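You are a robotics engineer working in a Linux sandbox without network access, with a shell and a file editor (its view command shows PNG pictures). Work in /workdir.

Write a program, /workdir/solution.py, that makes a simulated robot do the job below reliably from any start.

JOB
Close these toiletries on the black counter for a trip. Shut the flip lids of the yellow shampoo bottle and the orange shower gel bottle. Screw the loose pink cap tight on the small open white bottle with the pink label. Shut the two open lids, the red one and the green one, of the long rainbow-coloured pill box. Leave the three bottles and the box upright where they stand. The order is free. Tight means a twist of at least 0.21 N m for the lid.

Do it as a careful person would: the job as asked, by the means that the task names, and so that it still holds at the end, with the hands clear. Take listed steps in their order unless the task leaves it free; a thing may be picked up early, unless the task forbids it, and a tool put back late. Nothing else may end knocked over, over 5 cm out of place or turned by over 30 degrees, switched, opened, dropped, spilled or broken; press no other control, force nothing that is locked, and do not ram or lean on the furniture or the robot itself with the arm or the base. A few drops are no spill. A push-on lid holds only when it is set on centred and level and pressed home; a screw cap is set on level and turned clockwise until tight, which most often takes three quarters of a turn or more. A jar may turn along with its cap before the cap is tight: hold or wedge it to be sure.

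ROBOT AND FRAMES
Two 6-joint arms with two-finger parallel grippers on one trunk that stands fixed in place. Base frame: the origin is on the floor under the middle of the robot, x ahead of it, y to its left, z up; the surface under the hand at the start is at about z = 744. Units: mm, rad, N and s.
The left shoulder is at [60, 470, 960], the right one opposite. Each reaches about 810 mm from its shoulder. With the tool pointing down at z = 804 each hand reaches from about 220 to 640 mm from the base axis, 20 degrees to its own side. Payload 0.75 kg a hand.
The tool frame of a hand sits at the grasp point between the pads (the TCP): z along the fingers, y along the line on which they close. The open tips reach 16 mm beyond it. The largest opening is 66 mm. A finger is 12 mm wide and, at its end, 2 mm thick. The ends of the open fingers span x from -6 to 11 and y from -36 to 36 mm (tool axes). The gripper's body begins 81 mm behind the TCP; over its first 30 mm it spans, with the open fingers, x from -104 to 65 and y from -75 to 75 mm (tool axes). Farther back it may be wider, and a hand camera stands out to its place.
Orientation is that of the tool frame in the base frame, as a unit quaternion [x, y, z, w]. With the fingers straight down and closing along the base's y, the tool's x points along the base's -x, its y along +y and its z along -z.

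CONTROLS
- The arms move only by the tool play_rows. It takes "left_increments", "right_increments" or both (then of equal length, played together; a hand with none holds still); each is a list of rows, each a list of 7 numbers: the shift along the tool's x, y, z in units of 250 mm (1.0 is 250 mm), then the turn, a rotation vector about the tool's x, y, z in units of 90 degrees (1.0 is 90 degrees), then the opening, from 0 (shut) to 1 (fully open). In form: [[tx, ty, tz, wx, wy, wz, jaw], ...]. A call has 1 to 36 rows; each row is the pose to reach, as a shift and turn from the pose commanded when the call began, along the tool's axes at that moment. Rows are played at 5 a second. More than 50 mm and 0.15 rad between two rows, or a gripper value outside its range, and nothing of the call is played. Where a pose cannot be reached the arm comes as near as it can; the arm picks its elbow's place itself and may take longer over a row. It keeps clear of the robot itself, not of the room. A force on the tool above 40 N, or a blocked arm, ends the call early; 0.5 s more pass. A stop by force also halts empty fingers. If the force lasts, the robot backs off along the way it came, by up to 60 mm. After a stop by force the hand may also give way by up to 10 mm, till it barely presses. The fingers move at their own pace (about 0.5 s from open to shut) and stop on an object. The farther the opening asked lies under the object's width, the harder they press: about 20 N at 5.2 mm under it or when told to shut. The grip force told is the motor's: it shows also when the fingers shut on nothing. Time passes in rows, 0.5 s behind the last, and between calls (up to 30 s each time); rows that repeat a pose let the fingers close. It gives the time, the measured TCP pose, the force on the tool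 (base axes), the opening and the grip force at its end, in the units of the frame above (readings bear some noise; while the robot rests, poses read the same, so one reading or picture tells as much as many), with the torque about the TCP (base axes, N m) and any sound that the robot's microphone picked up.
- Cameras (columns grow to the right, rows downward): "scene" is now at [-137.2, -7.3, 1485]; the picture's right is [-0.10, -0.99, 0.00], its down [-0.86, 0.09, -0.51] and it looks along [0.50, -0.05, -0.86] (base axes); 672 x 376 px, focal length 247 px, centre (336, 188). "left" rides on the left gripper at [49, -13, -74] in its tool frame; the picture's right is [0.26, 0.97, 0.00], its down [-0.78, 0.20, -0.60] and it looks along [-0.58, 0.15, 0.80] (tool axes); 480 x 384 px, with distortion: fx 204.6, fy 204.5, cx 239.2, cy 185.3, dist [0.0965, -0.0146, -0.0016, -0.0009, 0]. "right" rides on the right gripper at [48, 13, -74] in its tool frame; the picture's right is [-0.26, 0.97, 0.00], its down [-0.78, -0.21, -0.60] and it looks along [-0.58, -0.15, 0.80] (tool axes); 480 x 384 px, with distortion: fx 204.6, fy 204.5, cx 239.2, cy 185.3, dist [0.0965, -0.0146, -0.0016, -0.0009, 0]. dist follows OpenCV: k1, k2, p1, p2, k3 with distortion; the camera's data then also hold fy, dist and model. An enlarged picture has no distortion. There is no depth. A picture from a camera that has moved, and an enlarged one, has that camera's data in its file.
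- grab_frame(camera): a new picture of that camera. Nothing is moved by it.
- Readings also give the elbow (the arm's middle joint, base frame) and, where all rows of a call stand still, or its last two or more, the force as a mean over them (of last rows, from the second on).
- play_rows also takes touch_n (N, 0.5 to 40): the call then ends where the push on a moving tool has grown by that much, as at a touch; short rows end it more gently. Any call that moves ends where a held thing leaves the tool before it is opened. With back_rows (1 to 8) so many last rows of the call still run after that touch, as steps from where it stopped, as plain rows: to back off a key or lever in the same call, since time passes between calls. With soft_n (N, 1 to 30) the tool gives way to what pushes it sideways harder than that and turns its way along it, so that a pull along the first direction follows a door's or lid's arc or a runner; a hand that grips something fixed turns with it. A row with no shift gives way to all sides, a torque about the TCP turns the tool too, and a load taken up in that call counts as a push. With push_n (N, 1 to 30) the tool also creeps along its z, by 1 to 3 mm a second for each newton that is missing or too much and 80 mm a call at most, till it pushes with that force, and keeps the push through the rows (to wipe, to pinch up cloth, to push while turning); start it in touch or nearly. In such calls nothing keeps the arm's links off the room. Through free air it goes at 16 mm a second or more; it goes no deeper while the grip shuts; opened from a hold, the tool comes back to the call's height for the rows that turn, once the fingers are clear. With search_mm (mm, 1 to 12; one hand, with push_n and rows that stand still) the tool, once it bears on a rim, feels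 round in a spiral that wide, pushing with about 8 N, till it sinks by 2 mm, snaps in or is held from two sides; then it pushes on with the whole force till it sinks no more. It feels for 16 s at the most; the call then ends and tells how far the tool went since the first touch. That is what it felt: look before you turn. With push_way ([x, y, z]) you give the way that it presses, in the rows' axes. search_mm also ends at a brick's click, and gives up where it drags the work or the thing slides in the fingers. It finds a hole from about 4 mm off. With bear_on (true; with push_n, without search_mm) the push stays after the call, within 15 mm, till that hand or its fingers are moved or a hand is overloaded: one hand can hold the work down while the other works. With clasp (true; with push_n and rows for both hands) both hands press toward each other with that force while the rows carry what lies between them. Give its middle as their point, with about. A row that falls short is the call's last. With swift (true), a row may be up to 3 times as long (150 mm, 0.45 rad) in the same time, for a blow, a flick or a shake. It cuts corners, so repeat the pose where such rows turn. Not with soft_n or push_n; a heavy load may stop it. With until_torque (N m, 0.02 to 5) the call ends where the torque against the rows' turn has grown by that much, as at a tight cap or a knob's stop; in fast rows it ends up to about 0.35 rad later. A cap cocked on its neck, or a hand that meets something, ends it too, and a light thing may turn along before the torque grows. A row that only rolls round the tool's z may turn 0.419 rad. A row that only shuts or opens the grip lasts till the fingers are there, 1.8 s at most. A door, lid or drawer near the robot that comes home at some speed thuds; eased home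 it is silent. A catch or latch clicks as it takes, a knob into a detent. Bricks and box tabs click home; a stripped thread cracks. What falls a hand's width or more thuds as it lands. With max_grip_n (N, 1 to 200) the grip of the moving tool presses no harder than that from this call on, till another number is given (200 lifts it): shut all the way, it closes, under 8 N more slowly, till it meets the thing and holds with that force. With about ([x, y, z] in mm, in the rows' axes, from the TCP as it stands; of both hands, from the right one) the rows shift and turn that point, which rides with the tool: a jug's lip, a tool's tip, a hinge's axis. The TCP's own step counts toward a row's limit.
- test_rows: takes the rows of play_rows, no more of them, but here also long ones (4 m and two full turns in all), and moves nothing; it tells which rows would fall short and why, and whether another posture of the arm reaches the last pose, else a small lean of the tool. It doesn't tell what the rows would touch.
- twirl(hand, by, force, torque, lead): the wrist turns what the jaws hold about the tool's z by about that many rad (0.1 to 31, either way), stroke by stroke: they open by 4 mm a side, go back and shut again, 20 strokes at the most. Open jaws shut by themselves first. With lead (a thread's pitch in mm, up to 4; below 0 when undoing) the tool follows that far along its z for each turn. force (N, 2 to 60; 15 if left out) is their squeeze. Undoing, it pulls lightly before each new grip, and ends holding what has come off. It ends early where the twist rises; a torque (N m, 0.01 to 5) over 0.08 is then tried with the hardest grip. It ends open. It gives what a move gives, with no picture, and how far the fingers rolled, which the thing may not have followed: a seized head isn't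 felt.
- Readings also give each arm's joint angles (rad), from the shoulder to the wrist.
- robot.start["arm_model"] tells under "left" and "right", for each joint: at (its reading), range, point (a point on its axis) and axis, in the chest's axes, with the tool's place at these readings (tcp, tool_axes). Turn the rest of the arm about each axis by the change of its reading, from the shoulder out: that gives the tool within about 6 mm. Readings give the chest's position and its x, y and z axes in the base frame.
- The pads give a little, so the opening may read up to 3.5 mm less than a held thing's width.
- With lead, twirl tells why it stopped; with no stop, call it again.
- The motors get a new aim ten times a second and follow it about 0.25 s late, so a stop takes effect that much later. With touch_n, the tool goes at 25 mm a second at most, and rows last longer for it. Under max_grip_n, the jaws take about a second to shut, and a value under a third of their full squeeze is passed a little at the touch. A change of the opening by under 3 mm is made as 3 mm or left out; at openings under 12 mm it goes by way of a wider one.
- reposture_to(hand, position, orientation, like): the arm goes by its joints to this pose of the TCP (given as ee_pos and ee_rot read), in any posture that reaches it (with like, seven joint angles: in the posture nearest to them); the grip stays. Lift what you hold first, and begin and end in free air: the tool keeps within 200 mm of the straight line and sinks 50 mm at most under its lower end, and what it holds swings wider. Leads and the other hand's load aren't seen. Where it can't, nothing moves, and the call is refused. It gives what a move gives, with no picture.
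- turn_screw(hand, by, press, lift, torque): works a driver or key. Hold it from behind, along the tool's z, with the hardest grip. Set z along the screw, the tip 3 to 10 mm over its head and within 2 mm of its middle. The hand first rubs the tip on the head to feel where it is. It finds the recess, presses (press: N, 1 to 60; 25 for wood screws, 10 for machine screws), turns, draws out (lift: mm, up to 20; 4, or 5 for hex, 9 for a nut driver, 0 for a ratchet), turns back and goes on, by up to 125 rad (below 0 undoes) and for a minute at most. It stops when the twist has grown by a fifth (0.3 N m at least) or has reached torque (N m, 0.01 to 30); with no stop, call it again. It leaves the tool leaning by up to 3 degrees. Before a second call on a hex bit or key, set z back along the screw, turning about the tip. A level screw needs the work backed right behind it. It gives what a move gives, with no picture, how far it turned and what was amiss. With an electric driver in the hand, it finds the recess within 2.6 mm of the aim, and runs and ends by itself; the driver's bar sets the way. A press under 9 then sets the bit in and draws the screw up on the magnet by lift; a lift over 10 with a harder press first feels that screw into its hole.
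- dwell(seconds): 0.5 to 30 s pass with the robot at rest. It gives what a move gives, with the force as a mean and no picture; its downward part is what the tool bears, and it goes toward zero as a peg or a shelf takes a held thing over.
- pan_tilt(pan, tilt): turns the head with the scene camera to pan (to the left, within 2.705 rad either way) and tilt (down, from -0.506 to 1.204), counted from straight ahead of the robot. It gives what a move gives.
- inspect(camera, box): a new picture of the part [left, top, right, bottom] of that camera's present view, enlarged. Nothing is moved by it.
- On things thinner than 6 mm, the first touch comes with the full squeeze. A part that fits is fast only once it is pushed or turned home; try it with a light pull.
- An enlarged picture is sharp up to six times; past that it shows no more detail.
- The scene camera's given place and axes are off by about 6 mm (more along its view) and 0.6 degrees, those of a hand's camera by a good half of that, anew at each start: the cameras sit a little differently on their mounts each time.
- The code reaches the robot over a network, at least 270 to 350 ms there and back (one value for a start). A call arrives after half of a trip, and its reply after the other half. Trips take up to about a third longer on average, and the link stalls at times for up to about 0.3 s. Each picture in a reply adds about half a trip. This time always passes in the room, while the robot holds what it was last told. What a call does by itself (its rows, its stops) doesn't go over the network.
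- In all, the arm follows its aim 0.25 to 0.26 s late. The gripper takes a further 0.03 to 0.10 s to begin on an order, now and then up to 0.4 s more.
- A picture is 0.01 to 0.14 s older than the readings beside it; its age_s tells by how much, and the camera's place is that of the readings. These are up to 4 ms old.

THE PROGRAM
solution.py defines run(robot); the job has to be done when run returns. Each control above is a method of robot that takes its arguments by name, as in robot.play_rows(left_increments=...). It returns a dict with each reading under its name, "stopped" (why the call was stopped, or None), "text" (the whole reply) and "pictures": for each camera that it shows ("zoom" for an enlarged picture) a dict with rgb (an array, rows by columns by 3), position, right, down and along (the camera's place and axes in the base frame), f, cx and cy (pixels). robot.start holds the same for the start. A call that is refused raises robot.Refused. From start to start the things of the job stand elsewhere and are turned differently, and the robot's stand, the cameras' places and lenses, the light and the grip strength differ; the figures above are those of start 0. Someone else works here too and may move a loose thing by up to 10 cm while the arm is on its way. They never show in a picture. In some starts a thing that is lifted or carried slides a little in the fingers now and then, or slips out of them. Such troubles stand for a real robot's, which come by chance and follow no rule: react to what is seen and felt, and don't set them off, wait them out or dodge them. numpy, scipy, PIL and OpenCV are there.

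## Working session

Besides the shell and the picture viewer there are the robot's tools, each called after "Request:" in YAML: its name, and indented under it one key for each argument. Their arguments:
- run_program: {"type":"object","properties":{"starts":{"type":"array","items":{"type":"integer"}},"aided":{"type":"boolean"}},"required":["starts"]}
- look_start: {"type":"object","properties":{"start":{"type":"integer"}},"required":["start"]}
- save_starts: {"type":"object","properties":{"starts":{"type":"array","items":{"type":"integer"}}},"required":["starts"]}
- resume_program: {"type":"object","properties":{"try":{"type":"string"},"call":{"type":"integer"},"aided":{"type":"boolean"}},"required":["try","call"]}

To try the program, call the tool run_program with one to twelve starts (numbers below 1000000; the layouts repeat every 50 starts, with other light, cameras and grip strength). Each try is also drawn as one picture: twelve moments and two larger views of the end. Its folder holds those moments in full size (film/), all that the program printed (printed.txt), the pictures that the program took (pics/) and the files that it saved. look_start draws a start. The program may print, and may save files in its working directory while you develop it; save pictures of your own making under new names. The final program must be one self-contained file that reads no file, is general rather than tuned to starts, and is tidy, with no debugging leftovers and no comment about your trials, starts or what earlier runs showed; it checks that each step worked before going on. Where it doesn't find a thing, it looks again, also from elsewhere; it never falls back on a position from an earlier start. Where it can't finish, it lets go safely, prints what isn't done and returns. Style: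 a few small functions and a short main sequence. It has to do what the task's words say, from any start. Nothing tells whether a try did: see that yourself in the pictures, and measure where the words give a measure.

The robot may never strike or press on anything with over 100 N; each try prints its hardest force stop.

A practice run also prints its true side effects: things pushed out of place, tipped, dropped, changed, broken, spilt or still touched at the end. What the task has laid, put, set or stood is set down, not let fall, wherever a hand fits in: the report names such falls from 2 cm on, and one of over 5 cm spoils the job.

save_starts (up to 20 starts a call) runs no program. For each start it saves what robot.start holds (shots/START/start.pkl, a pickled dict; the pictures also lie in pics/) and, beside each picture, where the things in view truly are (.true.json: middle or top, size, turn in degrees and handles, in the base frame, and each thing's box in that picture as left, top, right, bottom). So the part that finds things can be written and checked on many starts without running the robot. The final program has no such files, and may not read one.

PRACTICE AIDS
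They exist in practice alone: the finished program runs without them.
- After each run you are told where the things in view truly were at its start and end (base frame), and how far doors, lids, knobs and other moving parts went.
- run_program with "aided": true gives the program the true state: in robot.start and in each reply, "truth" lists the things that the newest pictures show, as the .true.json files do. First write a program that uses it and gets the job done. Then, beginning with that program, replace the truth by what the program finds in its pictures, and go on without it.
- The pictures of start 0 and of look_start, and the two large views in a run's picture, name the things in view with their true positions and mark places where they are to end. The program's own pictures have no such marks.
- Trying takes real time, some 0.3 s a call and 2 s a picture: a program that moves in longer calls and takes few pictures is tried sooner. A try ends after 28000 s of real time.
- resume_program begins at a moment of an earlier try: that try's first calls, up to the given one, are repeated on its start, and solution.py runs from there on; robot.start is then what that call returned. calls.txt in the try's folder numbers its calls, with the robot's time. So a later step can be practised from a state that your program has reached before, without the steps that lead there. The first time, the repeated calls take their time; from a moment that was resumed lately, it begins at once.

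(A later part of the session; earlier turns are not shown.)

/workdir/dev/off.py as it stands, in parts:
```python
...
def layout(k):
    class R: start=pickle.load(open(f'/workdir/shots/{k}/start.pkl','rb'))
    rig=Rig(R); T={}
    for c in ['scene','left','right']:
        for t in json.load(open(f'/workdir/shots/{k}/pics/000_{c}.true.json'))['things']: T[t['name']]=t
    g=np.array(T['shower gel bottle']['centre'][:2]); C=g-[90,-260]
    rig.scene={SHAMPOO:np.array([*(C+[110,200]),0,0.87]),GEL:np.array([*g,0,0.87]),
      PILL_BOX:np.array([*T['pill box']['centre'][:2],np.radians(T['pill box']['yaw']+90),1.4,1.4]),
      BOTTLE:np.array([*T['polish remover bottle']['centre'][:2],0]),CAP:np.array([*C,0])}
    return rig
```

```bash
cd /workdir && f() { awk '/AIM/{f=1} /TWIST/{print; if(f) exit} f' runs/023_start$1/log.txt | sed -E 's/ w [0-9.]+ g [0-9.]+//; s/polish remover //; s/.until_torque.: 0.12//' | cut -c1-140; }; grep "TRUTH polish" runs/023_start12/log.txt | head -6 | cut -c25- | tr '\n' ' '; f 12 | tail -n 22; for s in 1 2 4 5 6 7 10 11; do echo "== $s"; f $s | tail -n 2 | head -1;  awk '/TWIST/{f=1} f' runs/023_start$s/log.txt | grep "TRUTH polish" | head -3 | cut -c32- | tr '\n' ' '; echo; done
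```

```text
bottle [329.0, 161.0, 810.0, -137.0, 0]  bottle [326.0, 161.0, 811.0, -139.0, 1]  bottle [326.0, 162.0, 811.0, -139.0, 1]  bottle [333.0, 159.0, 811.0, -175.0, 2]  bottle [335.0, 162.0, 811.0, -176.0, 2]  bottle [331.0, 162.0, 811.0, -178.0, 2]     AIM white bottle off [-1.5  1.1] fit 0.41; pink cap off [-0.1  0.9] fit 0.61;
#320 464.9 play_2 l [327.4 159.7 921.6] err [-1.5 -0.3 -0.9] 0.4 tilt 0.2 F [-9.4 10.5 -3.2] Mz -0.01 q6 2.85   
#321 465.9 play_1 l [329.8 160.5 916.9] err [0.9 0.6 0.4] 0.5 tilt 0.3 F [ 2.4 -3.6  6. ] Mz 0.08 q6 2.84   
#322 467.2 play_1 l [329.8 160.6 905.4] err [ 0.9  0.7 -2.1] 0.0 tilt 0.0 F [ 3.3 -3.4  5.8] Mz -0.02 q6 2.85   
#323 468.2 play_1 l [328.8 159.8 903.5] err [-0.1 -0.2  1. ] 0.2 tilt 0.2 F [ 3.6 -2.7  6.4] Mz -0.01 q6 2.85   
#324 469.1 play_1 l [328.6 159.9 899.6] err [-0.3 -0.   1.1] 0.2 tilt 0.2 F [ 2.1 -2.2  6.3] Mz -0.02 q6 2.85   
#325 471.1 play_6 l [330.  159.7 896.4] err [ 1.1 -0.3  4.9] 0.6 tilt 0.6 F [ 5.8 -7.  17.8] Mz 0.0 q6 2.85   
#326 489.1 play_8 l [330.4 158.7 884.9]  tilt 0.6 F [ 3.7  2.3 13.2] Mz 0.01 q6 2.86 {'push_n': 4, 'search_mm': 4} the left tool went since 
   SETON True searched rim 120.4
#327 490.1 play_1 l [332.9 155.9 884.9]  tilt 1.3 F [ 0.9  5.6 23.1] Mz -0.05 q6 2.86   
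#328 499.9 play_28 l [331.  153.9 883.1]  tilt 1.6 F [-3.7  8.1 16.6] Mz 0.07 q6 1.48 {}  
#329 500.9 play_1 l [332.8 153.6 883.1]  tilt 2.1 F [-5.9 12.8 23. ] Mz 0.12 q6 1.48   
#330 507.3 play_28 l [334.3 152.1 880.9]  tilt 2.5 F [-1.4  6.7 19.7] Mz 0.03 q6 0.07 {}  
#331 508.3 play_1 l [336.  150.9 881. ]  tilt 3.1 F [-4.5 11.8 21.1] Mz 0.02 q6 0.08   
#332 518.3 play_28 l [335.2 148.6 877.8]  tilt 3.5 F [-5.2  9.3 18.6] Mz 0.19 q6 -1.31 {}  
#333 519.3 play_1 l [336.  147.5 877.9]  tilt 4.0 F [-3.4 10.6 23.8] Mz 0.16 q6 -1.31   
#334 523.7 play_22 l [337.2 147.1 876. ]  tilt 4.4 F [-2.5  3.7 -0.7] Mz -0.25 q6 -1.82 {}  stopped in row 12 (left hand): the torque grew b
#335 524.9 play_2 l [337.2 147.1 876. ]  tilt 4.4 F [ 3.8 -4.6  2.7] Mz 0.4 q6 -1.83   
#336 526.1 play_2 l [337.2 147.1 876. ]  tilt 4.4 F [-1.9  1.3  0.3] Mz 0.49 q6 -1.87   
#337 527.3 play_2 l [337.2 147.1 876. ]  tilt 4.4 F [-1.4  2.7  0.2] Mz 0.5 q6 -1.92   
#338 528.5 play_2 l [337.6 147.4 876. ]  tilt 4.3 F [ 0.6 -2.2  0.5] Mz 0.5 q6 -1.97   
   TWIST 0.47 at 1.97
== 1
#328 534.0 play_2 l [340.8 137.4 882.9]  tilt 0.8 F [ 5.5 -8.1  4.2] Mz 0.44 q6 -1.88   
[341.0, 136.0, 810.0, 118.0, 0]  [494.0, 7.0, 810.0, 118.0, 0]  
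== 2
#327 550.2 play_2 l [386.5 152.9 882.1]  tilt 1.1 F [-8.8  5.5 -4.1] Mz 0.44 q6 -2.06   
[387.0, 157.0, 810.0, 115.0, 0]  [409.0, 72.0, 810.0, 113.0, 0]  
== 4
#322 490.1 play_2 l [393.  106.2 882.2]  tilt 1.7 F [ 6.7 -7.3  2.2] Mz 0.47 q6 -1.94   
[390.0, 103.0, 810.0, -96.0, 0]  [498.0, -67.0, 810.0, -96.0, 0]  
== 5
#324 490.2 play_2 l [367.7 116.  882.4]  tilt 1.2 F [ 1.  -1.6  2.3] Mz 0.43 q6 -1.82   
[368.0, 117.0, 810.0, 176.0, 0]  [472.0, 62.0, 810.0, 176.0, 0]  
== 6
#323 483.3 play_2 l [325.1 112.7 884.7]  tilt 1.2 F [ 2.9 -7.2  1.9] Mz 0.42 q6 -2.02   
[328.0, 109.0, 810.0, 91.0, 0]  [511.0, 22.0, 810.0, 91.0, 0]  
== 7
#322 507.1 play_2 l [396.2 127.  882.5]  tilt 2.2 F [-6.   7.  -2.5] Mz 0.48 q6 -1.92   
[398.0, 127.0, 810.0, 3.0, 0]  [422.0, 79.0, 810.0, 3.0, 0]  
== 10
#344 512.6 play_2 l [345.6 141.4 883.4]  tilt 0.7 F [-7.3  8.5  0.5] Mz 0.39 q6 2.21   
[343.0, 145.0, 810.0, 83.0, 0]  [509.0, 178.0, 810.0, 83.0, 0]  
== 11
#324 506.3 play_2 l [392.6 172.  882.7]  tilt 2.1 F [ 5.1 -4.5  2.8] Mz 0.54 q6 -1.89   
[404.0, 172.0, 810.0, 87.0, 0]  [479.0, 47.0, 810.0, 86.0, 0]  
```

```bash
cd /workdir; wc -l src/*.py dev/dbg.py; cat src/a_head.py src/d_arm.py
```

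```text
   58 src/a_head.py
  142 src/b_cam.py
  147 src/c_see.py
  214 src/d_arm.py
   58 src/e_rig.py
   89 src/f_plan.py
   62 src/g_look.py
   63 src/h_lids.py
  264 src/i_cap.py
   49 src/j_main.py
  113 dev/dbg.py
 1259 total
"""Close the toiletries on the counter: two flip lids, two pill box lids and a screw cap.

The head camera makes a map of the counter's grain. The hand cameras find themselves on that
map, which calibrates both arms. Things are found by fitting simple coloured shapes to pictures.
Units are mm, rad and N; a thing's pose is (x, y, yaw) on the counter.
"""
import itertools

import cv2
import numpy as np
from scipy.optimize import least_squares, minimize
from scipy.spatial.transform import Rotation

COUNTER = 744.0
UP = np.array([0.0, 0.0, 1.0])


class Trouble(Exception):
    """A step did not work."""


# ---------------------------------------------------------------- geometry

def rot_x(a):
    return np.array([[1, 0, 0], [0, np.cos(a), -np.sin(a)], [0, np.sin(a), np.cos(a)]])


def rot_y(a):
    return np.array([[np.cos(a), 0, np.sin(a)], [0, 1, 0], [-np.sin(a), 0, np.cos(a)]])


def rot_z(a):
    return np.array([[np.cos(a), -np.sin(a), 0], [np.sin(a), np.cos(a), 0], [0, 0, 1]])


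def turn(vector):
    return Rotation.from_rotvec(vector).as_matrix()


def turn_between(a, b):
    """The rotation vector, in the axes of a, that takes the orientation a to b."""
    return Rotation.from_matrix(a.T @ b).as_rotvec()


def wrap(angle):
    return (angle + np.pi) % (2 * np.pi) - np.pi


def pointing(heading, dip=np.pi / 2, roll=0.0):
    """The tool's axes with its fingers toward a heading, dipped below the horizontal."""
    return rot_z(heading) @ rot_y(np.pi / 2 + dip) @ rot_z(roll)


def placed(points, pose):
    """Points of a thing, in the base frame."""
    return np.asarray(points, float) @ rot_z(pose[2]).T + [pose[0], pose[1], COUNTER]


# ---------------------------------------------------------------- the robot

JOINTS = [0, 1, 3, 4, 5, 6]
LAG = np.array([2, 18, 7, 4, 3, 2.5]) / 1000      # how far friction keeps a moving joint behind its command
OPENING = 66.0
TIP = 16.0                                        # from the TCP to the fingertips
POSTURE = np.array([-0.15, -0.3, 1.75, 0, 1.7, 0])


class Eye:
    """A camera. The first six errors are those of its mount."""

    def __init__(self, rig, name, spread):
        self.rig, self.name, self.spread = rig, name, np.array(spread)
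        self.errors, self.full = np.zeros(len(spread)), View(rig.state["pictures"][name])

    def mounted(self, place, axes):
        return place + axes @ self.errors[:3], axes @ turn(self.errors[3:6])

    def view(self, points=None):
        """A new picture, enlarged around the points if there are any; None if they are out of sight."""
        self.full.place, self.full.axes = self.camera()
        if points is None:
            picture = self.rig.call("grab_frame", camera=self.name)["pictures"][self.name]
        else:
            box = self.full.box_around(points)
            if box is None:
                return None
            picture = self.rig.call("inspect", camera=self.name, box=box)["pictures"]["zoom"]
        view = View(picture)
        view.place, view.axes = self.camera()
        return view


class Head(Eye):
    """The head camera, once turned to the counter."""

    def __init__(self, rig):
        rig.call("pan_tilt", pan=0.0, tilt=0.9)
        rig.call("grab_frame", camera="scene")
        super().__init__(rig, "scene", [6, 6, 8] + [0.01] * 3)
        self.read = self.full.place, self.full.axes

    def camera(self):
        return self.mounted(*self.read)

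    def true_points(self, mapped):
        """Where points of the map truly lie, since it was made with the camera's pose as read."""
        place, axes = self.camera()
        rays = (mapped - self.read[0]) @ self.read[1] @ axes.T
        return place + rays * (COUNTER - place[2]) / rays[:, 2:]


class Arm(Eye):
    """An arm with its camera. The last six errors are its joints' offsets. Poses are true unless called read."""

    def __init__(self, rig, side):
        super().__init__(rig, side, [4] * 3 + [0.007] * 3 + [0.05] * 6)
        model = rig.state["arm_model"][side]
        points = np.array(model["point"] + [model["tcp"]])[[1, 3, 5, 7]]
        self.shoulder = points[0] + rig.state["chest position"]
        self.links = np.linalg.norm(np.diff(points, axis=0), axis=1)
        self.bend = np.arccos((points[1, 2] - points[0, 2]) / self.links[0]) - model["at"][1]
        self.sense = model["axis"][0][2]
        self.range = np.array(model["range"])[JOINTS]
        self.aim, self.lag, self.opening = self.joints, LAG, OPENING
        self.way_back = None      # while the hand holds a thing: the poses that set it down again
        place, axes = self.read_pose(self.joints)
        self.mount = (self.full.place - place) @ axes, axes.T @ self.full.axes

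    def reading(self, name):
        return np.array(self.rig.state[f"{self.name}_{name}"])

    @property
    def joints(self):
        return self.reading("joint angles")[JOINTS]

    def forearm(self, q):
        return rot_z(self.sense * q[0]) @ rot_y(q[1] + q[2] - np.pi / 2)

    def read_pose(self, q):
        upper, fore = rot_z(self.sense * q[0]) @ rot_y(q[1] + self.bend), self.forearm(q)
        axes = fore @ rot_x(self.sense * q[3]) @ rot_y(q[4]) @ rot_x(self.sense * q[5]) @ rot_y(np.pi / 2)
        return self.shoulder + self.links @ [upper[:, 2], fore[:, 0], axes[:, 2]], axes

    def pose(self, q=None):
        return self.read_pose((self.joints if q is None else q) + self.errors[6:])

    def camera(self, q=None):
        place, axes = self.pose(q)
        return self.mounted(place + axes @ self.mount[0], axes @ self.mount[1])

    def solve(self, place, axes, like=POSTURE):
        """The joint readings for a pose, in the posture nearest to like; None if it is out of reach."""
        a, b, c = self.links
        wrist = place - c * axes[:, 2] - self.shoulder
        cosine = (wrist @ wrist - a * a - b * b) / (2 * a * b)
        if abs(cosine) > 0.9:
            return None
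        elbow = np.arccos(cosine)
        lift = np.arctan2(np.hypot(*wrist[:2]), wrist[2]) - np.arctan2(b * np.sin(elbow), a + b * cosine)
        q = [self.sense * np.arctan2(wrist[1], wrist[0]), lift - self.bend, elbow + self.bend]
        m = self.forearm(q).T @ axes @ rot_y(-np.pi / 2)
        wrists = [[self.sense * np.arctan2(s * m[1, 0], -s * m[2, 0]), s * np.arccos(m[0, 0]),
                   self.sense * np.arctan2(s * m[0, 1], s * m[0, 2])] for s in (1, -1)]
        options = [wrap(np.append(q, angles) - self.errors[6:]) for angles in wrists]
        options = [q for q in options if (q > self.range[:, 0] + 0.06).all() and (q < self.range[:, 1] - 0.06).all()]
        return min(options, key=lambda q: np.abs(q - like).sum(), default=None)

    def line(self, q, place, axes, step=25.0):
        """Joint readings along the straight way from q to a pose; None if the arm can't follow it."""
        start, facing = self.pose(q)
        twist = turn_between(facing, axes)
        count = int(max(np.linalg.norm(place - start) / step, np.linalg.norm(twist) / 0.1)) + 1
        path = [q]
        for share in np.arange(1, count + 1) / count:
            path.append(self.solve(start + share * (place - start), facing @ turn(share * twist), path[-1]))
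            if path[-1] is None or np.abs(path[-1] - path[-2]).max() > 0.5:
                return None
        return path[1:]

    def row(self, q):
        """The row that takes the command from where it is to these joint readings."""
        (start, facing), (place, axes) = self.read_pose(self.aim), self.read_pose(q)
        return [*(place - start) @ facing / 250, *turn_between(facing, axes) / (np.pi / 2)]

    def follow(self, path):
        """Play a path of joint readings, each joint commanded ahead by its friction's lag."""
        for first in range(0, len(path), 36):
            before = last = self.joints
            lead = old_lead = self.aim - last
            rows = []
            for q in path[first:first + 36]:
                moving = np.abs(q - last) > 0.0015
                lead, last = np.where(moving, np.sign(q - last) * self.lag, lead), np.where(moving, q, last)
                rows.append(self.row(q + lead))
            stopped = self.play(rows)
            if stopped:
                raise Trouble(f"the {self.name} hand was stopped: {stopped}")
            stuck, overshoot = np.abs(self.joints - before) < 0.004, (self.joints - q) * np.sign(lead)
            turned_back = lead * old_lead < -0.8 * self.lag ** 2
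            lag = np.clip(self.lag - 0.3 * turned_back * overshoot, 0.5 * LAG, 1.3 * LAG)
            self.aim = self.joints + np.clip(lead * lag / self.lag + stuck * (q - self.joints), -lag, lag)
            self.lag = lag

    def rest(self, push=0.0):
        """Command the present pose, or one push mm lower, so that the arm does not creep on."""
        place, axes = self.pose()
        aim = self.solve(place - push * UP, axes, self.joints)
        aim = self.joints if aim is None else aim
        if not self.play([self.row(aim)]):
            self.aim = aim

    def play(self, rows, **options):
        rows = [[*map(float, row), self.opening / OPENING] for row in rows]
        stopped = self.rig.call("play_rows", **{self.name + "_increments": rows}, **options)["stopped"]
        if stopped:
            self.aim = self.joints
        return stopped

    def through(self, stops, step=25.0):
        path = [self.joints]
        for place, axes in stops:
            leg = self.line(path[-1], place, axes, step)
            if leg is None:
                raise Trouble(f"the {self.name} hand can't reach {np.round(place)}")
            path += leg
        self.follow(path[1:])

    def move(self, place, axes, step=25.0):
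        self.through([(place, axes)], step)

    def ease(self, place, axes):
        """Come in along the fingers in ever shorter moves, so that no joint turns back against its friction."""
        for gap in (18, 9, 4, 0):
            self.move(place - gap * axes[:, 2], axes, step=10)

    def swing(self, q, splits=2):
        """Go to joint readings through free air, in halves if the robot finds no way at once."""
        before, (place, axes) = self.joints, self.read_pose(q)
        try:
            self.rig.call("reposture_to", hand=self.name, position=place.tolist(), like=np.insert(q, 2, 0).tolist(),
                          orientation=Rotation.from_matrix(axes).as_quat().tolist())
            self.aim = self.joints + np.sign(q - before) * self.lag
        except self.rig.robot.Refused:
            if not splits:
                raise Trouble(f"the {self.name} arm finds no way")
            self.swing((before + q) / 2, splits - 1)
            self.swing(q, splits - 1)

    def hover(self, x, y, z, heading, dip, roll):
        """Swing to a pose that is given for the left arm and mirrored for the right one."""
        axes = pointing(-self.sense * heading, dip, -self.sense * roll)
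        self.swing(self.solve(np.array([x, -self.sense * y, z]), axes))

    def press(self, force, **options):
        """Press straight down for a moment."""
        self.play(np.zeros((8, 6)), push_n=force, push_way=(-UP @ self.pose()[1]).tolist(), **options)

    def grip(self, opening):
        self.opening = opening
        self.play(np.zeros((2, 6)))

    @property
    def wound(self):
        """How far the wrist is turned clockwise from the middle of its range."""
        return self.sense * self.joints[5]

    def roll(self, angle, step, **options):
        """Turn the hand clockwise about its own axis; tell whether that was stopped."""
        angles = np.linspace(0, angle, int(abs(angle) / step) + 2)[1:]
        stopped = self.play(np.outer(angles, [0, 0, 0, 0, 0, 2 / np.pi]), **options)
        self.aim[5] = self.joints[5]
        return bool(stopped)
```

```bash
cd /workdir; cat src/i_cap.py src/j_main.py
```

```text
# ---------------------------------------------------------------- carrying

WIDTH = {CAP: 26, BOTTLE: 44.5}       # as the gripper reads them
NEAR = 12.0                           # a thing this near to a place is there
BELOW = 20.5                          # from the TCP down to the rim of a cap that is taken from above


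def grasps(rig, thing, spot):
    """Ways to take the thing at this spot, as cost, arm, place and axes."""
    for arm in rig.arms:
        if thing is BOTTLE:
            for dip, heading in itertools.product((0.3, 0.55, 0.8), np.arange(-1.2, 1.3, 0.3)):
                yield abs(heading) + abs(dip - 0.5), arm, placed([0, 0, 72], spot), pointing(heading, dip)
        else:
            for dip, swerve in itertools.product((np.pi / 2, 1.2, 0.95), np.arange(-2.8, 2.9, 0.4)):
                axes = pointing(bearing(arm, spot) + swerve, dip)
                middle = placed([0, 0, BELOW - TIP + 6 * np.sin(dip) + 12 * np.cos(dip)], spot)
                yield 3 * np.cos(dip) + 0.2 * abs(swerve), arm, middle - 10 * axes[:, 2], axes


def plan_carry(rig, scene, thing, goal):
    """The easiest way to carry the thing there, unturned and as low as the way allows."""
    start, points = scene[thing], cloud(scene, without=[thing])
    if distance(start, goal) < NEAR:
        return 0, None, None
    way = np.append(goal[:2] - start[:2], 0)
    track = start[:2] + np.linspace(0, 1, 30)[:, None, None] * way[:2]
    under = points[np.linalg.norm(points[:, :2] - track, axis=2).min(0) < WIDTH[thing] / 2 + 12]
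    lift = (under[:, 2].max(initial=COUNTER) - COUNTER + 9) * UP
    options = [(cost + lift[2] / 9, arm, [(place + step, axes) for step in (0, lift, way + lift, way)])
               for cost, arm, place, axes in grasps(rig, thing, start) if lift[2] < 45]
    return easiest(options, points, OPENING)


def check_held(arm, thing):
    if abs(arm.reading("width") - WIDTH[thing]) > 3.5:
        raise Trouble(f"the {arm.name} hand does not hold the {thing.name}")


def take(rig, arm, thing, stops, mark=None):
    """Shut the fingers on the thing at the first stop, aiming by the mark if it stands on one; lift it to the second."""
    shift = approach(rig, arm, mark or thing, stops)
    stops = [(place + shift, axes) for place, axes in stops[:2]]
    arm.ease(*stops[0])
    arm.rest()
    arm.way_back = stops[::-1] if len(stops) > 1 else []
    arm.grip(0)
    check_held(arm, thing)
    if len(stops) > 1:
        arm.move(*stops[1], step=15)


def release(arm):
    arm.grip(OPENING)
    arm.way_back = None
    withdraw(arm)


def carry(rig, thing, goal):
    """Set the thing down at the goal, unless it is there already."""
    if distance(locate(rig, thing), goal) < NEAR:
        return
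    arm, stops = chosen(plan_carry(rig, rig.scene, thing, goal), f"carry the {thing.name}")
    take(rig, arm, thing, stops)
    rig.homes.setdefault(thing, rig.scene[thing])
    arm.move(*stops[2], step=10)
    check_held(arm, thing)
    arm.move(stops[3][0] - UP, stops[3][1], step=3)
    rig.scene[thing] = np.append(goal[:2], 0)
    release(arm)
    if distance(locate(rig, thing), goal) > NEAR:
        raise Trouble(f"the {thing.name} is not where it was to be set down")


# ---------------------------------------------------------------- the cap

NECK = 133.0                  # the height of the bottle's mouth
OVER = NECK + 25              # the height at which the cap is carried
SEAT = 122.0                  # the height of the cap's rim when it rests on the thread
STROKE = 5.5                  # as far as the wrist turns in one go
TWIST = 0.3                   # the torque read at a tight cap: 0.21 N m, the wrist's friction and a margin


def plan_hold(rig, scene):
    """The right hand takes the bottle from the side, low enough for the left one to turn above it."""
    spot = scene[BOTTLE]
    options = [(0.5 * abs(swerve) + (height - 74) / 4, rig.right,
                [(placed(height * UP, spot), pointing(bearing(rig.right, spot) + swerve, 0.1))])
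               for swerve in np.arange(-0.6, 0.7, 0.12) for height in (74, 81)]
    return easiest(options, cloud(scene, without=[BOTTLE]), OPENING)


def cap_pose(rig, spot, height, roll=-STROKE / 2):
    """The left hand's pose with the cap's rim at this height; unless told, with the wrist wound back."""
    return placed((height + BELOW) * UP, spot), pointing(bearing(rig.left, spot), roll=roll)


def plan_capping(rig, scene):
    """The left hand takes the cap from above and brings it over the neck."""
    options = [(0.2 * abs(roll), rig.left, [cap_pose(rig, scene[CAP], height, roll) for height in (0, OVER)]
                + [cap_pose(rig, scene[BOTTLE], OVER)]) for roll in np.arange(-STROKE / 2, 0.1, 0.35)]
    return easiest(options, cloud(scene, without=[CAP]), OPENING)


def work_places(rig):
    """Where both hands can work on the bottle, and where the cap can wait for that."""
    bottle, cap = rig.scene[BOTTLE], rig.scene[CAP]
    rest = {thing: state for thing, state in rig.scene.items() if thing not in (BOTTLE, CAP)}
    front = min(state[0] for state in rig.scene.values())
    grid = list(spots_around((front + 90, 130), (90, 165), 15) * [1, 1, 0])
    points = cloud(rest)[:, :2]

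    def awkward(spot, origin):
        gap, way = np.linalg.norm(points - spot[:2], axis=1).min(), distance(spot, origin)
        return excess(distance(spot, rig.left.shoulder), 440, 40) + excess(100, gap, 35) + (way > NEAR) + way / 200

    def work_cost(spot):
        return awkward(spot, bottle) + excess(distance(spot, rig.right.shoulder), 680, 40)

    def whole_cost(spot, wait):
        ready = {**rest, BOTTLE: spot, CAP: wait}
        return sum(plan[0] for plan in (plan_carry(rig, rig.scene, CAP, wait), plan_hold(rig, ready),
                                        plan_carry(rig, {**ready, BOTTLE: bottle}, BOTTLE, spot),
                                        plan_capping(rig, ready)))

    spots = sorted([bottle] + grid, key=work_cost)[:40]
    for spot in sorted(spots, key=lambda s: work_cost(s) + plan_hold(rig, {**rest, BOTTLE: s})[0])[:8]:
        waits = [w for w in [cap] + grid if distance(w, spot) > 120 and distance(w, bottle) > 70 and w[1] > spot[1]]
        waits = sorted(waits, key=lambda w: awkward(w, cap))[:12:2]
        costs = [awkward(wait, cap) + whole_cost(spot, wait) for wait in waits]
        if np.isfinite(min(costs, default=np.inf)):
            return spot, waits[np.argmin(costs)]
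    raise Trouble("there is no room to work on the white bottle")


def cap_near(rig, guess):
    """Where the middle of the cap's rim is, off the counter near the guess, and the fit."""
    views = rig.views(guess + block((-35, 35), (-35, 35), (-25, 45)))

    def score(step, blur):
        x, y, z = guess + step
        return fit(views, CAP.raised(z - COUNTER), (x, y, 0), blur)

    step, best = polish(score, 2 * np.eye(3))
    return guess + step, best


def cap_on_neck(rig):
    """How far the cap is from its seat on the bottle; infinite if it is not seen there."""
    seat = placed(SEAT * UP, locate(rig, BOTTLE))
    rim, score = cap_near(rig, seat)
    return np.linalg.norm(rim - seat) if score > SEEN else np.inf


def aim_cap(rig, arm):
    """Look at the neck from straight above, and at the cap in the fingers; return the spot for the hand."""
    over, axes = cap_pose(rig, rig.scene[BOTTLE], OVER)
    arm.move(over + axes @ [-41, 13, 0], axes)
    arm.rest()
    check_held(arm, CAP)
    rim, around = arm.pose()[0] - BELOW * UP, block((-28, 28), (-28, 28), (0, 18))
    bottle, seen = refine([arm.view(over - 55 * UP + around)], BOTTLE, rig.scene[BOTTLE])
    if seen < 0.25 * SEEN or distance(bottle, rig.scene[BOTTLE]) > 10:
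        raise Trouble("the white bottle has moved in the fingers")
    cap, seen = refine([arm.view(rim + around)], CAP.raised(rim[2] - COUNTER), rim * [1, 1, 0])
    if seen < 0.35 * SEEN or distance(cap, rim) > 5:
        raise Trouble("the pink cap has slid in the fingers")
    rig.scene[BOTTLE] = bottle
    return bottle + rim - cap


def set_on(rig, arm):
    """Lower the cap over the neck, feeling round if it bears on the mouth; tell whether it reached the thread."""
    spot = aim_cap(rig, arm)
    arm.move(*cap_pose(rig, spot, OVER))
    arm.ease(*cap_pose(rig, spot, NECK + 1))
    arm.move(*cap_pose(rig, spot, NECK - 6), step=1.5)
    if arm.pose()[0][2] - BELOW - COUNTER > NECK - 3.5:
        arm.press(4, search_mm=4)
    else:
        arm.move(*cap_pose(rig, spot, SEAT), step=1.5)
    return arm.pose()[0][2] - BELOW - COUNTER < SEAT + 5


def regrip(arm):
    """Take the cap on the neck anew with the wrist wound back."""
    arm.rest()
    arm.grip(WIDTH[CAP] + 14)
    arm.roll(-STROKE / 2 - arm.wound, 0.3)
    arm.grip(0)
    check_held(arm, CAP)


def twist_home(arm):
    """Turn on in small steps against a rising torque; return the torque that was held."""
    torques = []
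    while len(torques) < 4 or (len(torques) < 8 and np.mean(torques[-4:]) < 1.2 * TWIST):
        arm.roll(0.05, 0.03)
        torques.append(arm.reading("moment")[2])
    return np.mean(torques[-4:])


def tighten(arm):
    """Turn the cap clockwise until it resists; tell whether it is tight. One that resists too soon is cocked."""
    turned = 0.0
    while turned < 3 * np.pi:
        if arm.wound > STROKE / 2 - 0.45:
            regrip(arm)
        arm.rest(5)
        before = arm.wound
        resists = arm.roll(min(1.4, STROKE / 2 - 0.35 - before), 0.05, until_torque=0.12)
        tight = resists and twist_home(arm) > TWIST
        turned += arm.wound - before
        if tight:
            return turned > 2.5
    return False


def take_off(rig, arm):
    """Turn the cap back and lift it off the neck."""
    arm.rest(-3)
    arm.roll(-STROKE / 2 - arm.wound, 0.16)
    arm.move(*cap_pose(rig, rig.scene[BOTTLE], OVER), step=4)


def screw_cap(rig):
    on_neck = cap_on_neck(rig) < 15
    if not on_neck:
        locate(rig, CAP)
        spot, wait = work_places(rig)
        carry(rig, CAP, wait)
        carry(rig, BOTTLE, spot)
    holder, hold = chosen(plan_hold(rig, rig.scene), "hold the white bottle")
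    take(rig, holder, BOTTLE, hold)
    holder.rest(3)
    if on_neck:
        arm = rig.left
        take(rig, arm, CAP, [cap_pose(rig, rig.scene[BOTTLE], SEAT - 1, STROKE / 2)], mark=BOTTLE)
        take_off(rig, arm)
    else:
        arm, stops = chosen(plan_capping(rig, rig.scene), "take the pink cap")
        take(rig, arm, CAP, stops)
        arm.move(*stops[2])
    for _ in range(3):
        if set_on(rig, arm):
            way_back, arm.way_back = arm.way_back, []
            if tighten(arm):
                break
            arm.way_back = way_back
        take_off(rig, arm)
    else:
        raise Trouble("the pink cap does not go on straight")
    rig.scene.pop(CAP, None)
    release(arm)
    release(holder)
    if cap_on_neck(rig) > 7:
        raise Trouble("the pink cap does not sit on the white bottle")


def put_bottle_back(rig):
    if BOTTLE in rig.homes:
        carry(rig, BOTTLE, rig.homes[BOTTLE])


# ---------------------------------------------------------------- the job

TRIES = 4


def get_ready(rig):
    rig.calibrate()
    for thing in THINGS:
        locate(rig, thing)


def let_go(rig):
    """Set down whatever is held, and park the hands."""
    for arm in rig.arms:
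        for _ in range(3):
            try:
                if arm.way_back and arm.reading("width") > 10:
                    way, arm.way_back = arm.way_back, []
                    place, axes = arm.pose()
                    arm.through([(np.append(place[:2], way[0][0][2]), axes)] + way, step=12)
                (withdraw if arm.way_back is None else release)(arm)
                break
            except Trouble as trouble:
                print(f"While letting go, {trouble}.")


def achieve(rig, step, *arguments):
    """Try a step until it works; tell whether it did."""
    for _ in range(TRIES):
        try:
            survey(rig)
            step(rig, *arguments)
            return True
        except Trouble as trouble:
            print(f"Starting the step over: {trouble}.")
            let_go(rig)
    return False


def run(robot):
    rig = Rig(robot)
    steps = {f"shut the {lid.name}": (shut_lid, thing, lid) for thing in THINGS for lid in thing.lids}
    steps["screw the pink cap tight"] = (screw_cap,)
    steps["stand the white bottle where it was"] = (put_bottle_back,)
    ready = achieve(rig, get_ready)
    undone = [name for name, step in steps.items() if not (ready and achieve(rig, *step))]
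    print("Not done: " + "; ".join(undone) + "." if undone else "Everything is shut.")
```

```bash
cd /workdir; cat src/b_cam.py src/c_see.py src/e_rig.py
```

```text
# ---------------------------------------------------------------- cameras and the counter's map

HUES = {"red": (357, 14), "orange": (27, 14), "yellow": (51, 14), "green": (125, 35), "cyan": (195, 20),
        "blue": (217, 20), "violet": (250, 22), "magenta": (305, 22), "pink": (335, 35)}


def ramp(value, low, high):
    return np.clip((value - low) / (high - low), 0, 1)


def colour_share(rgb, colour):
    """How much each pixel has this colour, from 0 to 1."""
    hue, saturation, value = cv2.split(cv2.cvtColor(rgb.astype(np.float32) / 255, cv2.COLOR_RGB2HSV))
    ground = np.percentile(value, 35)
    light = ramp(value, min(1.4 * ground + 0.04, 0.55), min(2.4 * ground + 0.12, 0.9))
    if colour == "white":
        return light * ramp(saturation, 0.4, 0.25)
    middle, spread = HUES[colour]
    near = ramp(np.abs((hue - middle + 180) % 360 - 180), 1.4 * spread, 0.8 * spread)
    if colour == "pink":
        glare = ramp(value, 0.8, 0.95) * ramp(saturation, 0.2, 0.12)
        return np.maximum(near * ramp(saturation, 0.06, 0.18) * light, 0.7 * glare)
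    return near * ramp(saturation, 0.15, 0.4) * ramp(value, 0.15, 0.35)


class View:
    """A picture with its camera."""

    def __init__(self, picture):
        self.rgb = picture["rgb"]
        self.place = np.array(picture["position"], float)
        axes = np.column_stack([picture["right"], picture["down"], picture["along"]])
        self.axes = Rotation.from_matrix(axes).as_matrix()
        self.focal = np.array([picture["f"], picture.get("fy", picture["f"])])
        self.centre = np.array([picture["cx"], picture["cy"]]) - 0.5
        self.lens = picture.get("dist", np.zeros(5))
        self.tints = {}

    def tint(self, colour):
        if colour not in self.tints:
            self.tints[colour] = cv2.GaussianBlur(colour_share(self.rgb, colour), (0, 0), 0.7)
        return self.tints[colour]

    def project(self, points):
        local = (points - self.place) @ self.axes
        x, y = (np.clip(local[..., i] / np.maximum(local[..., 2], 1e-3), -2, 2) for i in (0, 1))
        k1, k2, p1, p2, _ = self.lens
        r2 = np.minimum(x * x + y * y, 3.0)
        gain = 1 + k1 * r2 + k2 * r2 * r2
        bent = (x * gain + 2 * p1 * x * y + p2 * (r2 + 2 * x * x),
                y * gain + 2 * p2 * x * y + p1 * (r2 + 2 * y * y))
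        return np.stack(bent, -1) * self.focal + self.centre

    def box_around(self, points):
        """The part of the picture to enlarge for these points; None if their middle is outside it."""
        size = np.array(self.rgb.shape[1::-1])
        if (np.abs(self.project(points.mean(0)) / size - 0.5) > 0.5).any():
            return None
        pixels = np.clip(self.project(points), 0, size)
        half = size * max(np.max(np.ptp(pixels, axis=0) / size), 1 / 6) / 2
        middle = np.clip((pixels.min(0) + pixels.max(0)) / 2, half, size - half)
        return np.round(np.append(middle - half, middle + half)).astype(int).tolist()


def sample(image, pixels):
    """The image's values at an array of pixels of any shape; zero outside it."""
    flat = pixels.reshape(-1, 2).astype(np.float32)
    block = np.resize(flat, (len(flat) // 1024 + 1, 1024, 2))
    values = cv2.remap(image, block, None, cv2.INTER_LINEAR)
    return values.ravel()[:len(flat)].reshape(pixels.shape[:-1])


def counter_point(row, column, cell):
    return np.stack(np.broadcast_arrays(150.0 + row * cell, -520.0 + column * cell, COUNTER), -1)


def grain(view, cell):
    """The counter's grain as seen from straight above, and where bare counter is in sight."""
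    soft = cv2.GaussianBlur(view.rgb.astype(np.float32), (0, 0), 1.5)
    high, low = soft.max(2), soft.min(2)
    bare = cv2.erode(np.float32((high < 165) & (high - low < 0.3 * high + 14)), np.ones((5, 5)))
    grey = cv2.GaussianBlur(view.rgb.mean(2, dtype=np.float32), (0, 0), 0.27 * cell)
    pixels = view.project(counter_point(*np.indices((630 // cell, 1080 // cell)), cell))
    seen = np.float32(sample(bare, pixels) > 0.99)
    level = np.log(sample(grey, pixels) + 12) * seen
    fine, coarse = (cv2.GaussianBlur(level, (0, 0), s) / (cv2.GaussianBlur(seen, (0, 0), s) + 1e-4)
                    for s in (0.9, 5.5))
    return (fine - coarse) * seen, seen


def peak_offset(three):
    return 0.5 * (three[0] - three[2]) / (three[0] - 2 * three[1] + three[2] - 1e-9)


class CounterMap:
    """The counter's grain as the head camera sees it."""

    def __init__(self, views):
        self.layers = {}
        for cell in (3, 1):
            total, count = np.sum([grain(view, cell) for view in views], axis=0)
            self.layers[cell] = total / np.maximum(count, 1), np.minimum(count, 1)

    def match(self, view, cell, half, reach):
        """Where the view puts patches of the counter, and where they are on the map."""
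        known, mapped = self.layers[cell]
        image, seen = grain(view, cell)
        cover = cv2.blur(seen, (2 * half, 2 * half)) * cv2.blur(mapped, (2 * half, 2 * half))
        rim, pairs = half + reach, []
        for i, j in itertools.product(*(range(rim, n - rim, 18 // cell) for n in image.shape)):
            if cover[i, j] < 0.75:
                continue
            patch = image[i - half:i + half + 1, j - half:j + half + 1]
            fit = cv2.matchTemplate(known[i - rim:i + rim + 1, j - rim:j + rim + 1], patch,
                                    cv2.TM_CCOEFF_NORMED)
            _, best, _, (b, a) = cv2.minMaxLoc(fit)
            if best > 0.45 and 0 < a < 2 * reach and 0 < b < 2 * reach:
                pairs.append([i, j, i + a - reach + peak_offset(fit[a - 1:a + 2, b]),
                              j + b - reach + peak_offset(fit[a, b - 1:b + 2])])
        pairs = np.reshape(pairs, (-1, 4)).T
        return counter_point(*pairs[:2], cell), counter_point(*pairs[2:], cell)

    def locate(self, view):
        """Pixels of the view and the points of the map that they show; None if the grain is not recognised."""
        for cell, half, reach, slack in ((3, 9, 20, 7.0), (3, 9, 4, 3.0), (1, 18, 5, 1.5), (1, 18, 3, 1.0)):
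            believed, actual = self.match(view, cell, half, reach)
            if len(actual) < 25:
                return None
            good = cv2.findHomography(believed[:, :2], actual[:, :2], cv2.RANSAC, slack)[1].ravel() > 0
            if good.sum() < 25:
                return None
            pixels, place, axes = view.project(believed[good]), view.place, view.axes

            def misfit(x):
                view.place, view.axes = place + x[:3], turn(x[3:] / 200) @ axes
                return np.append(view.project(actual[good]) - pixels, 0.02 * x)

            misfit(least_squares(misfit, np.zeros(6), loss="soft_l1", f_scale=0.3 * slack).x)
        some = np.linspace(0, len(pixels) - 1, 25).astype(int)
        return pixels[some], actual[good][some]


# ---------------------------------------------------------------- the things and how they look

def ring(z, depth, width=None):
    """A circle, or a slightly squared oval, at the height z."""
    a = np.linspace(0, 2 * np.pi, 24, endpoint=False)
    x, y = (np.sign(c) * np.abs(c) ** (0.8 if width else 1) for c in (np.cos(a), np.sin(a)))
    return np.column_stack([depth * x, (width or depth) * y, np.full(24, float(z))])


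def stack(*rings):
    return np.vstack([ring(*r) for r in rings])


def block(xs, ys, zs):
    return np.array(list(itertools.product(xs, ys, zs)), float)


class Lid:
    """A hinged lid. Its shape runs from the hinge along -x when it is shut."""

    def __init__(self, name, colour, hinge, shape, forces):
        self.name, self.colour, self.hinge, self.shape = name, colour, np.array(hinge, float), shape
        self.forces = forces      # to press it home with, one after the other until it clicks
        self.length, self.top = -shape[:, 0].min(), shape[:, 2].max()

    def at(self, points, angle):
        return np.asarray(points, float) @ rot_y(angle).T + self.hinge

    def part(self, angle):
        return self.colour, self.at(self.shape, angle)


class Thing:
    """Convex parts, each a colour and points from the foot's middle, and hinged lids."""

    def __init__(self, name, parts, lids=()):
        self.name, self.parts, self.lids = name, parts, lids

    def shape(self, state):
        return self.parts + [lid.part(np.clip(angle, 0, 2.4)) for lid, angle in zip(self.lids, state[3:])]

    def raised(self, height):
        return Thing(self.name, [(colour, points + height * UP) for colour, points in self.parts])


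def flip_lid(name, colour, height, radius):
    return Lid(name, colour, (radius, 0, height), stack((0, radius), (9, radius)) - [radius, 0, 0], (5, 10, 18, 27))


def pill_lid(colour, day):
    hinge = 21.5, 26 * (3 - day), 23
    return Lid(colour + " pill box lid", colour, hinge, block((-42, 0), (-12, 12), (0, 2)), (5, 10))


CAP = Thing("pink cap", [("pink", stack((0, 14), (16, 14), (18, 12.7)))])
BOTTLE = Thing("white bottle", [("white", stack((0, 21.7), (5, 23.8), (90, 23.8), (98, 19), (108, 12))),
                                ("white", stack((110, 11.3), (133, 11.3)))])
SHAMPOO = Thing("shampoo bottle", [("yellow", stack((4, 23, 39), (140, 22, 39), (179, 19))),
                                   ("blue", stack((180, 20), (194.5, 20)))],
                [flip_lid("shampoo lid", "blue", 196, 20.2)])
GEL = Thing("shower gel bottle", [("orange", stack((104, 20.5, 35), (118, 23, 34.5), (130, 20, 30), (160, 18))),
                                  ("white", stack((160, 19), (174.5, 19)))],
            [flip_lid("shower gel lid", "white", 176, 19.2)])
RAINBOW = [pill_lid(colour, day) for day, colour in
           enumerate(("red", "orange", "yellow", "green", "cyan", "violet", "magenta"))]
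PILL_BOX = Thing("pill box", [RAINBOW[day].part(0) for day in (1, 2, 4, 5, 6)], [RAINBOW[0], RAINBOW[3]])


def outline(view, points):
    """Pixels along a convex part's outline, and the outward normals, as long as their spacing."""
    hull = cv2.convexHull(np.float32(view.project(points)))[:, 0]
    hull = np.vstack([hull, hull[:1]])
    length = np.append(0, np.cumsum(np.linalg.norm(np.diff(hull, axis=0), axis=1)))
    edge = np.column_stack([np.interp(np.linspace(0, length[-1], 65), length, c) for c in hull.T])
    return (edge[1:] + edge[:-1]) / 2, np.diff(edge, axis=0)[:, ::-1] * [1, -1] + 1e-9


def outline_fit(view, thing, state, blur):
    """How well the picture's colours end, within blur mm, on the outline of the thing in this state."""
    parts = [(colour, placed(points, state)) for colour, points in thing.shape(state)]
    blur = max(1.5, blur * view.focal[0] / np.linalg.norm(parts[-1][1][-1] - view.place))
    outlines = [outline(view, points) for _, points in parts]
    found = whole = 0.0
    for i, (edge, normal) in enumerate(outlines):
        spacing = np.linalg.norm(normal, axis=1)
        shown = np.ones(len(edge), bool)
        for j, (other, outward) in enumerate(outlines):
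            if j != i and parts[j][0] == parts[i][0]:
                shown &= (edge @ outward.T > (other * outward).sum(1)).any(1)
        across = edge + normal / spacing[:, None] * blur * np.linspace(-1, 1, 6)[:, None, None]
        values = sample(view.tint(parts[i][0]), across)
        found += (values[:3].mean(0) - values[3:].mean(0)) @ (spacing * shown)
        whole += spacing.sum() * (i < len(thing.parts))
    return found / whole


def fit(views, thing, state, blur=1.5):
    return sum(outline_fit(view, thing, state, blur) for view in views)


def polish(score, steps):
    """The multiple of the steps at which score(step, blur) peaks, and that score."""
    found = np.zeros(steps.shape[1])
    options = dict(initial_simplex=np.eye(len(steps) + 1, len(steps)), xatol=0.03, fatol=1)
    for blur in (5, 1.5):
        best = minimize(lambda x: -score(found + x @ steps, blur), np.zeros(len(steps)), method="Nelder-Mead",
                        options=options)
        found = found + best.x @ steps
    return found, -best.fun


def refine(views, thing, state):
    """The state nearby that fits the pictures best, and its fit."""
    steps = np.diag([3.0, 3.0] + [0.1] * (len(state) - 2))[:None if thing.lids else 2]
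    step, score = polish(lambda step, blur: fit(views, thing, state + step, blur), steps)
    return state + step, score


def with_lids(views, thing, pose):
    """The pose followed by the angle that fits each lid best."""
    state = np.append(pose[:3], np.zeros(len(thing.lids)))
    for lid in np.eye(len(state))[3:]:
        state = max((state + lid * a for a in np.arange(0, 2.4, 0.12)), key=lambda s: fit(views, thing, s, 4))
    return state


def measure(views, thing, state):
    """Like refine, but with the lids' angles found anew."""
    return refine(views, thing, with_lids(views, thing, refine(views, thing, state)[0]))


def find(views, thing, spots):
    """The state of the thing, near one of the spots, that fits the pictures best, and its fit."""
    yaws = np.arange(-np.pi, np.pi, np.pi / 16) if thing.lids else [0.0]
    poses = []
    for yaw in yaws:
        probes = [(c, (0.4 * p.mean(0) + 0.6 * p[::len(p) // 6 | 1]) @ rot_z(yaw).T) for c, p in thing.parts]
        inside = sum(sample(v.tint(c), v.project(spots[:, None] + p)).mean(1) for c, p in probes for v in views)
        poses += [np.array([x, y, yaw]) for x, y, _ in spots[np.argsort(-inside)[:256 // len(yaws)]]]
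    poses = sorted(poses, key=lambda pose: fit(views, thing, pose, 6))[-3:]
    poses += [poses[-1] + [0, 0, yaw] for yaw in yaws[::4] if yaw]
    states = sorted((with_lids(views, thing, pose) for pose in poses), key=lambda s: fit(views, thing, s, 4))
    return max((measure(views, thing, state) for state in states[-2:]), key=lambda result: result[1])


def spots_around(middle, reach, step):
    return block(*(np.arange(m - r, m + r + 1, step) for m, r in zip(middle, reach)), [COUNTER])
# poses of the left hand as x, y, z, heading, dip and roll
PARK = (240, 370, 1090, -1.15, 0.95, 0.0)
LOOKOUTS = [(380, 60, 1060, -1.7, 0.9, 2.4), (380, 200, 1060, -0.9, 1.57, 1.5), (330, 130, 1060, -0.9, 1.57, 0.0),
            (400, 200, 1060, -0.9, 1.57, -1.5), (450, 200, 1060, -0.3, 0.8, -2.4), (330, 300, 1060, 0.0, 1.57, 0.0)]


class Rig:
    """The robot with its latest readings, and the states of the things."""

    def __init__(self, robot):
        self.robot, self.state = robot, dict(robot.start)
        self.scene, self.homes, self.sightings, self.clicks = {}, {}, [], 0
        self.left, self.right = self.arms = Arm(self, "left"), Arm(self, "right")
        self.head, self.map = Head(self), None
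        self.eyes = self.head, *self.arms

    def call(self, control, **arguments):
        reply = getattr(self.robot, control)(**arguments)
        self.state.update(reply)
        self.clicks += sum("heard" in line and "click" in line for line in reply["text"].splitlines())
        return reply

    def views(self, points):
        """Enlarged pictures of the points from every camera that faces them."""
        return [view for view in (eye.view(points) for eye in self.eyes) if view]

    def learn(self, arm):
        """Find the hand's camera on the map, and fit all errors anew to all such sightings."""
        self.call("dwell", seconds=1.5)
        view = arm.view()
        matches = self.map.locate(view)
        if matches is None:
            return
        self.sightings.append((arm, arm.joints, view, *matches))
        spread = np.concatenate([eye.spread for eye in self.eyes])

        def misfit(x):
            self.head.errors, self.left.errors, self.right.errors = np.split(x * spread, [6, 18])
            gaps = [0.6 * x]
            for hand, q, seen, pixels, mapped in self.sightings:
                seen.place, seen.axes = hand.camera(q)
                gaps.append((seen.project(self.head.true_points(mapped)) - pixels).ravel())
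            return np.concatenate(gaps)

        errors = np.concatenate([eye.errors for eye in self.eyes])
        misfit(least_squares(misfit, errors / spread, loss="soft_l1", ftol=1e-4).x)

    def calibrate(self):
        for arm in self.arms:
            arm.hover(*PARK)
        self.map = CounterMap([self.head.view(block((x, x + 280), (y, y + 450), [COUNTER]))
                               for x in (200, 480) for y in (-450, 0)])
        for arm in self.arms:
            for pose in LOOKOUTS + [PARK]:
                arm.hover(*pose)
                self.learn(arm)
            if sum(sighting[0] is arm for sighting in self.sightings) < 4:
                raise Trouble(f"the {arm.name} camera does not recognise the counter")
```

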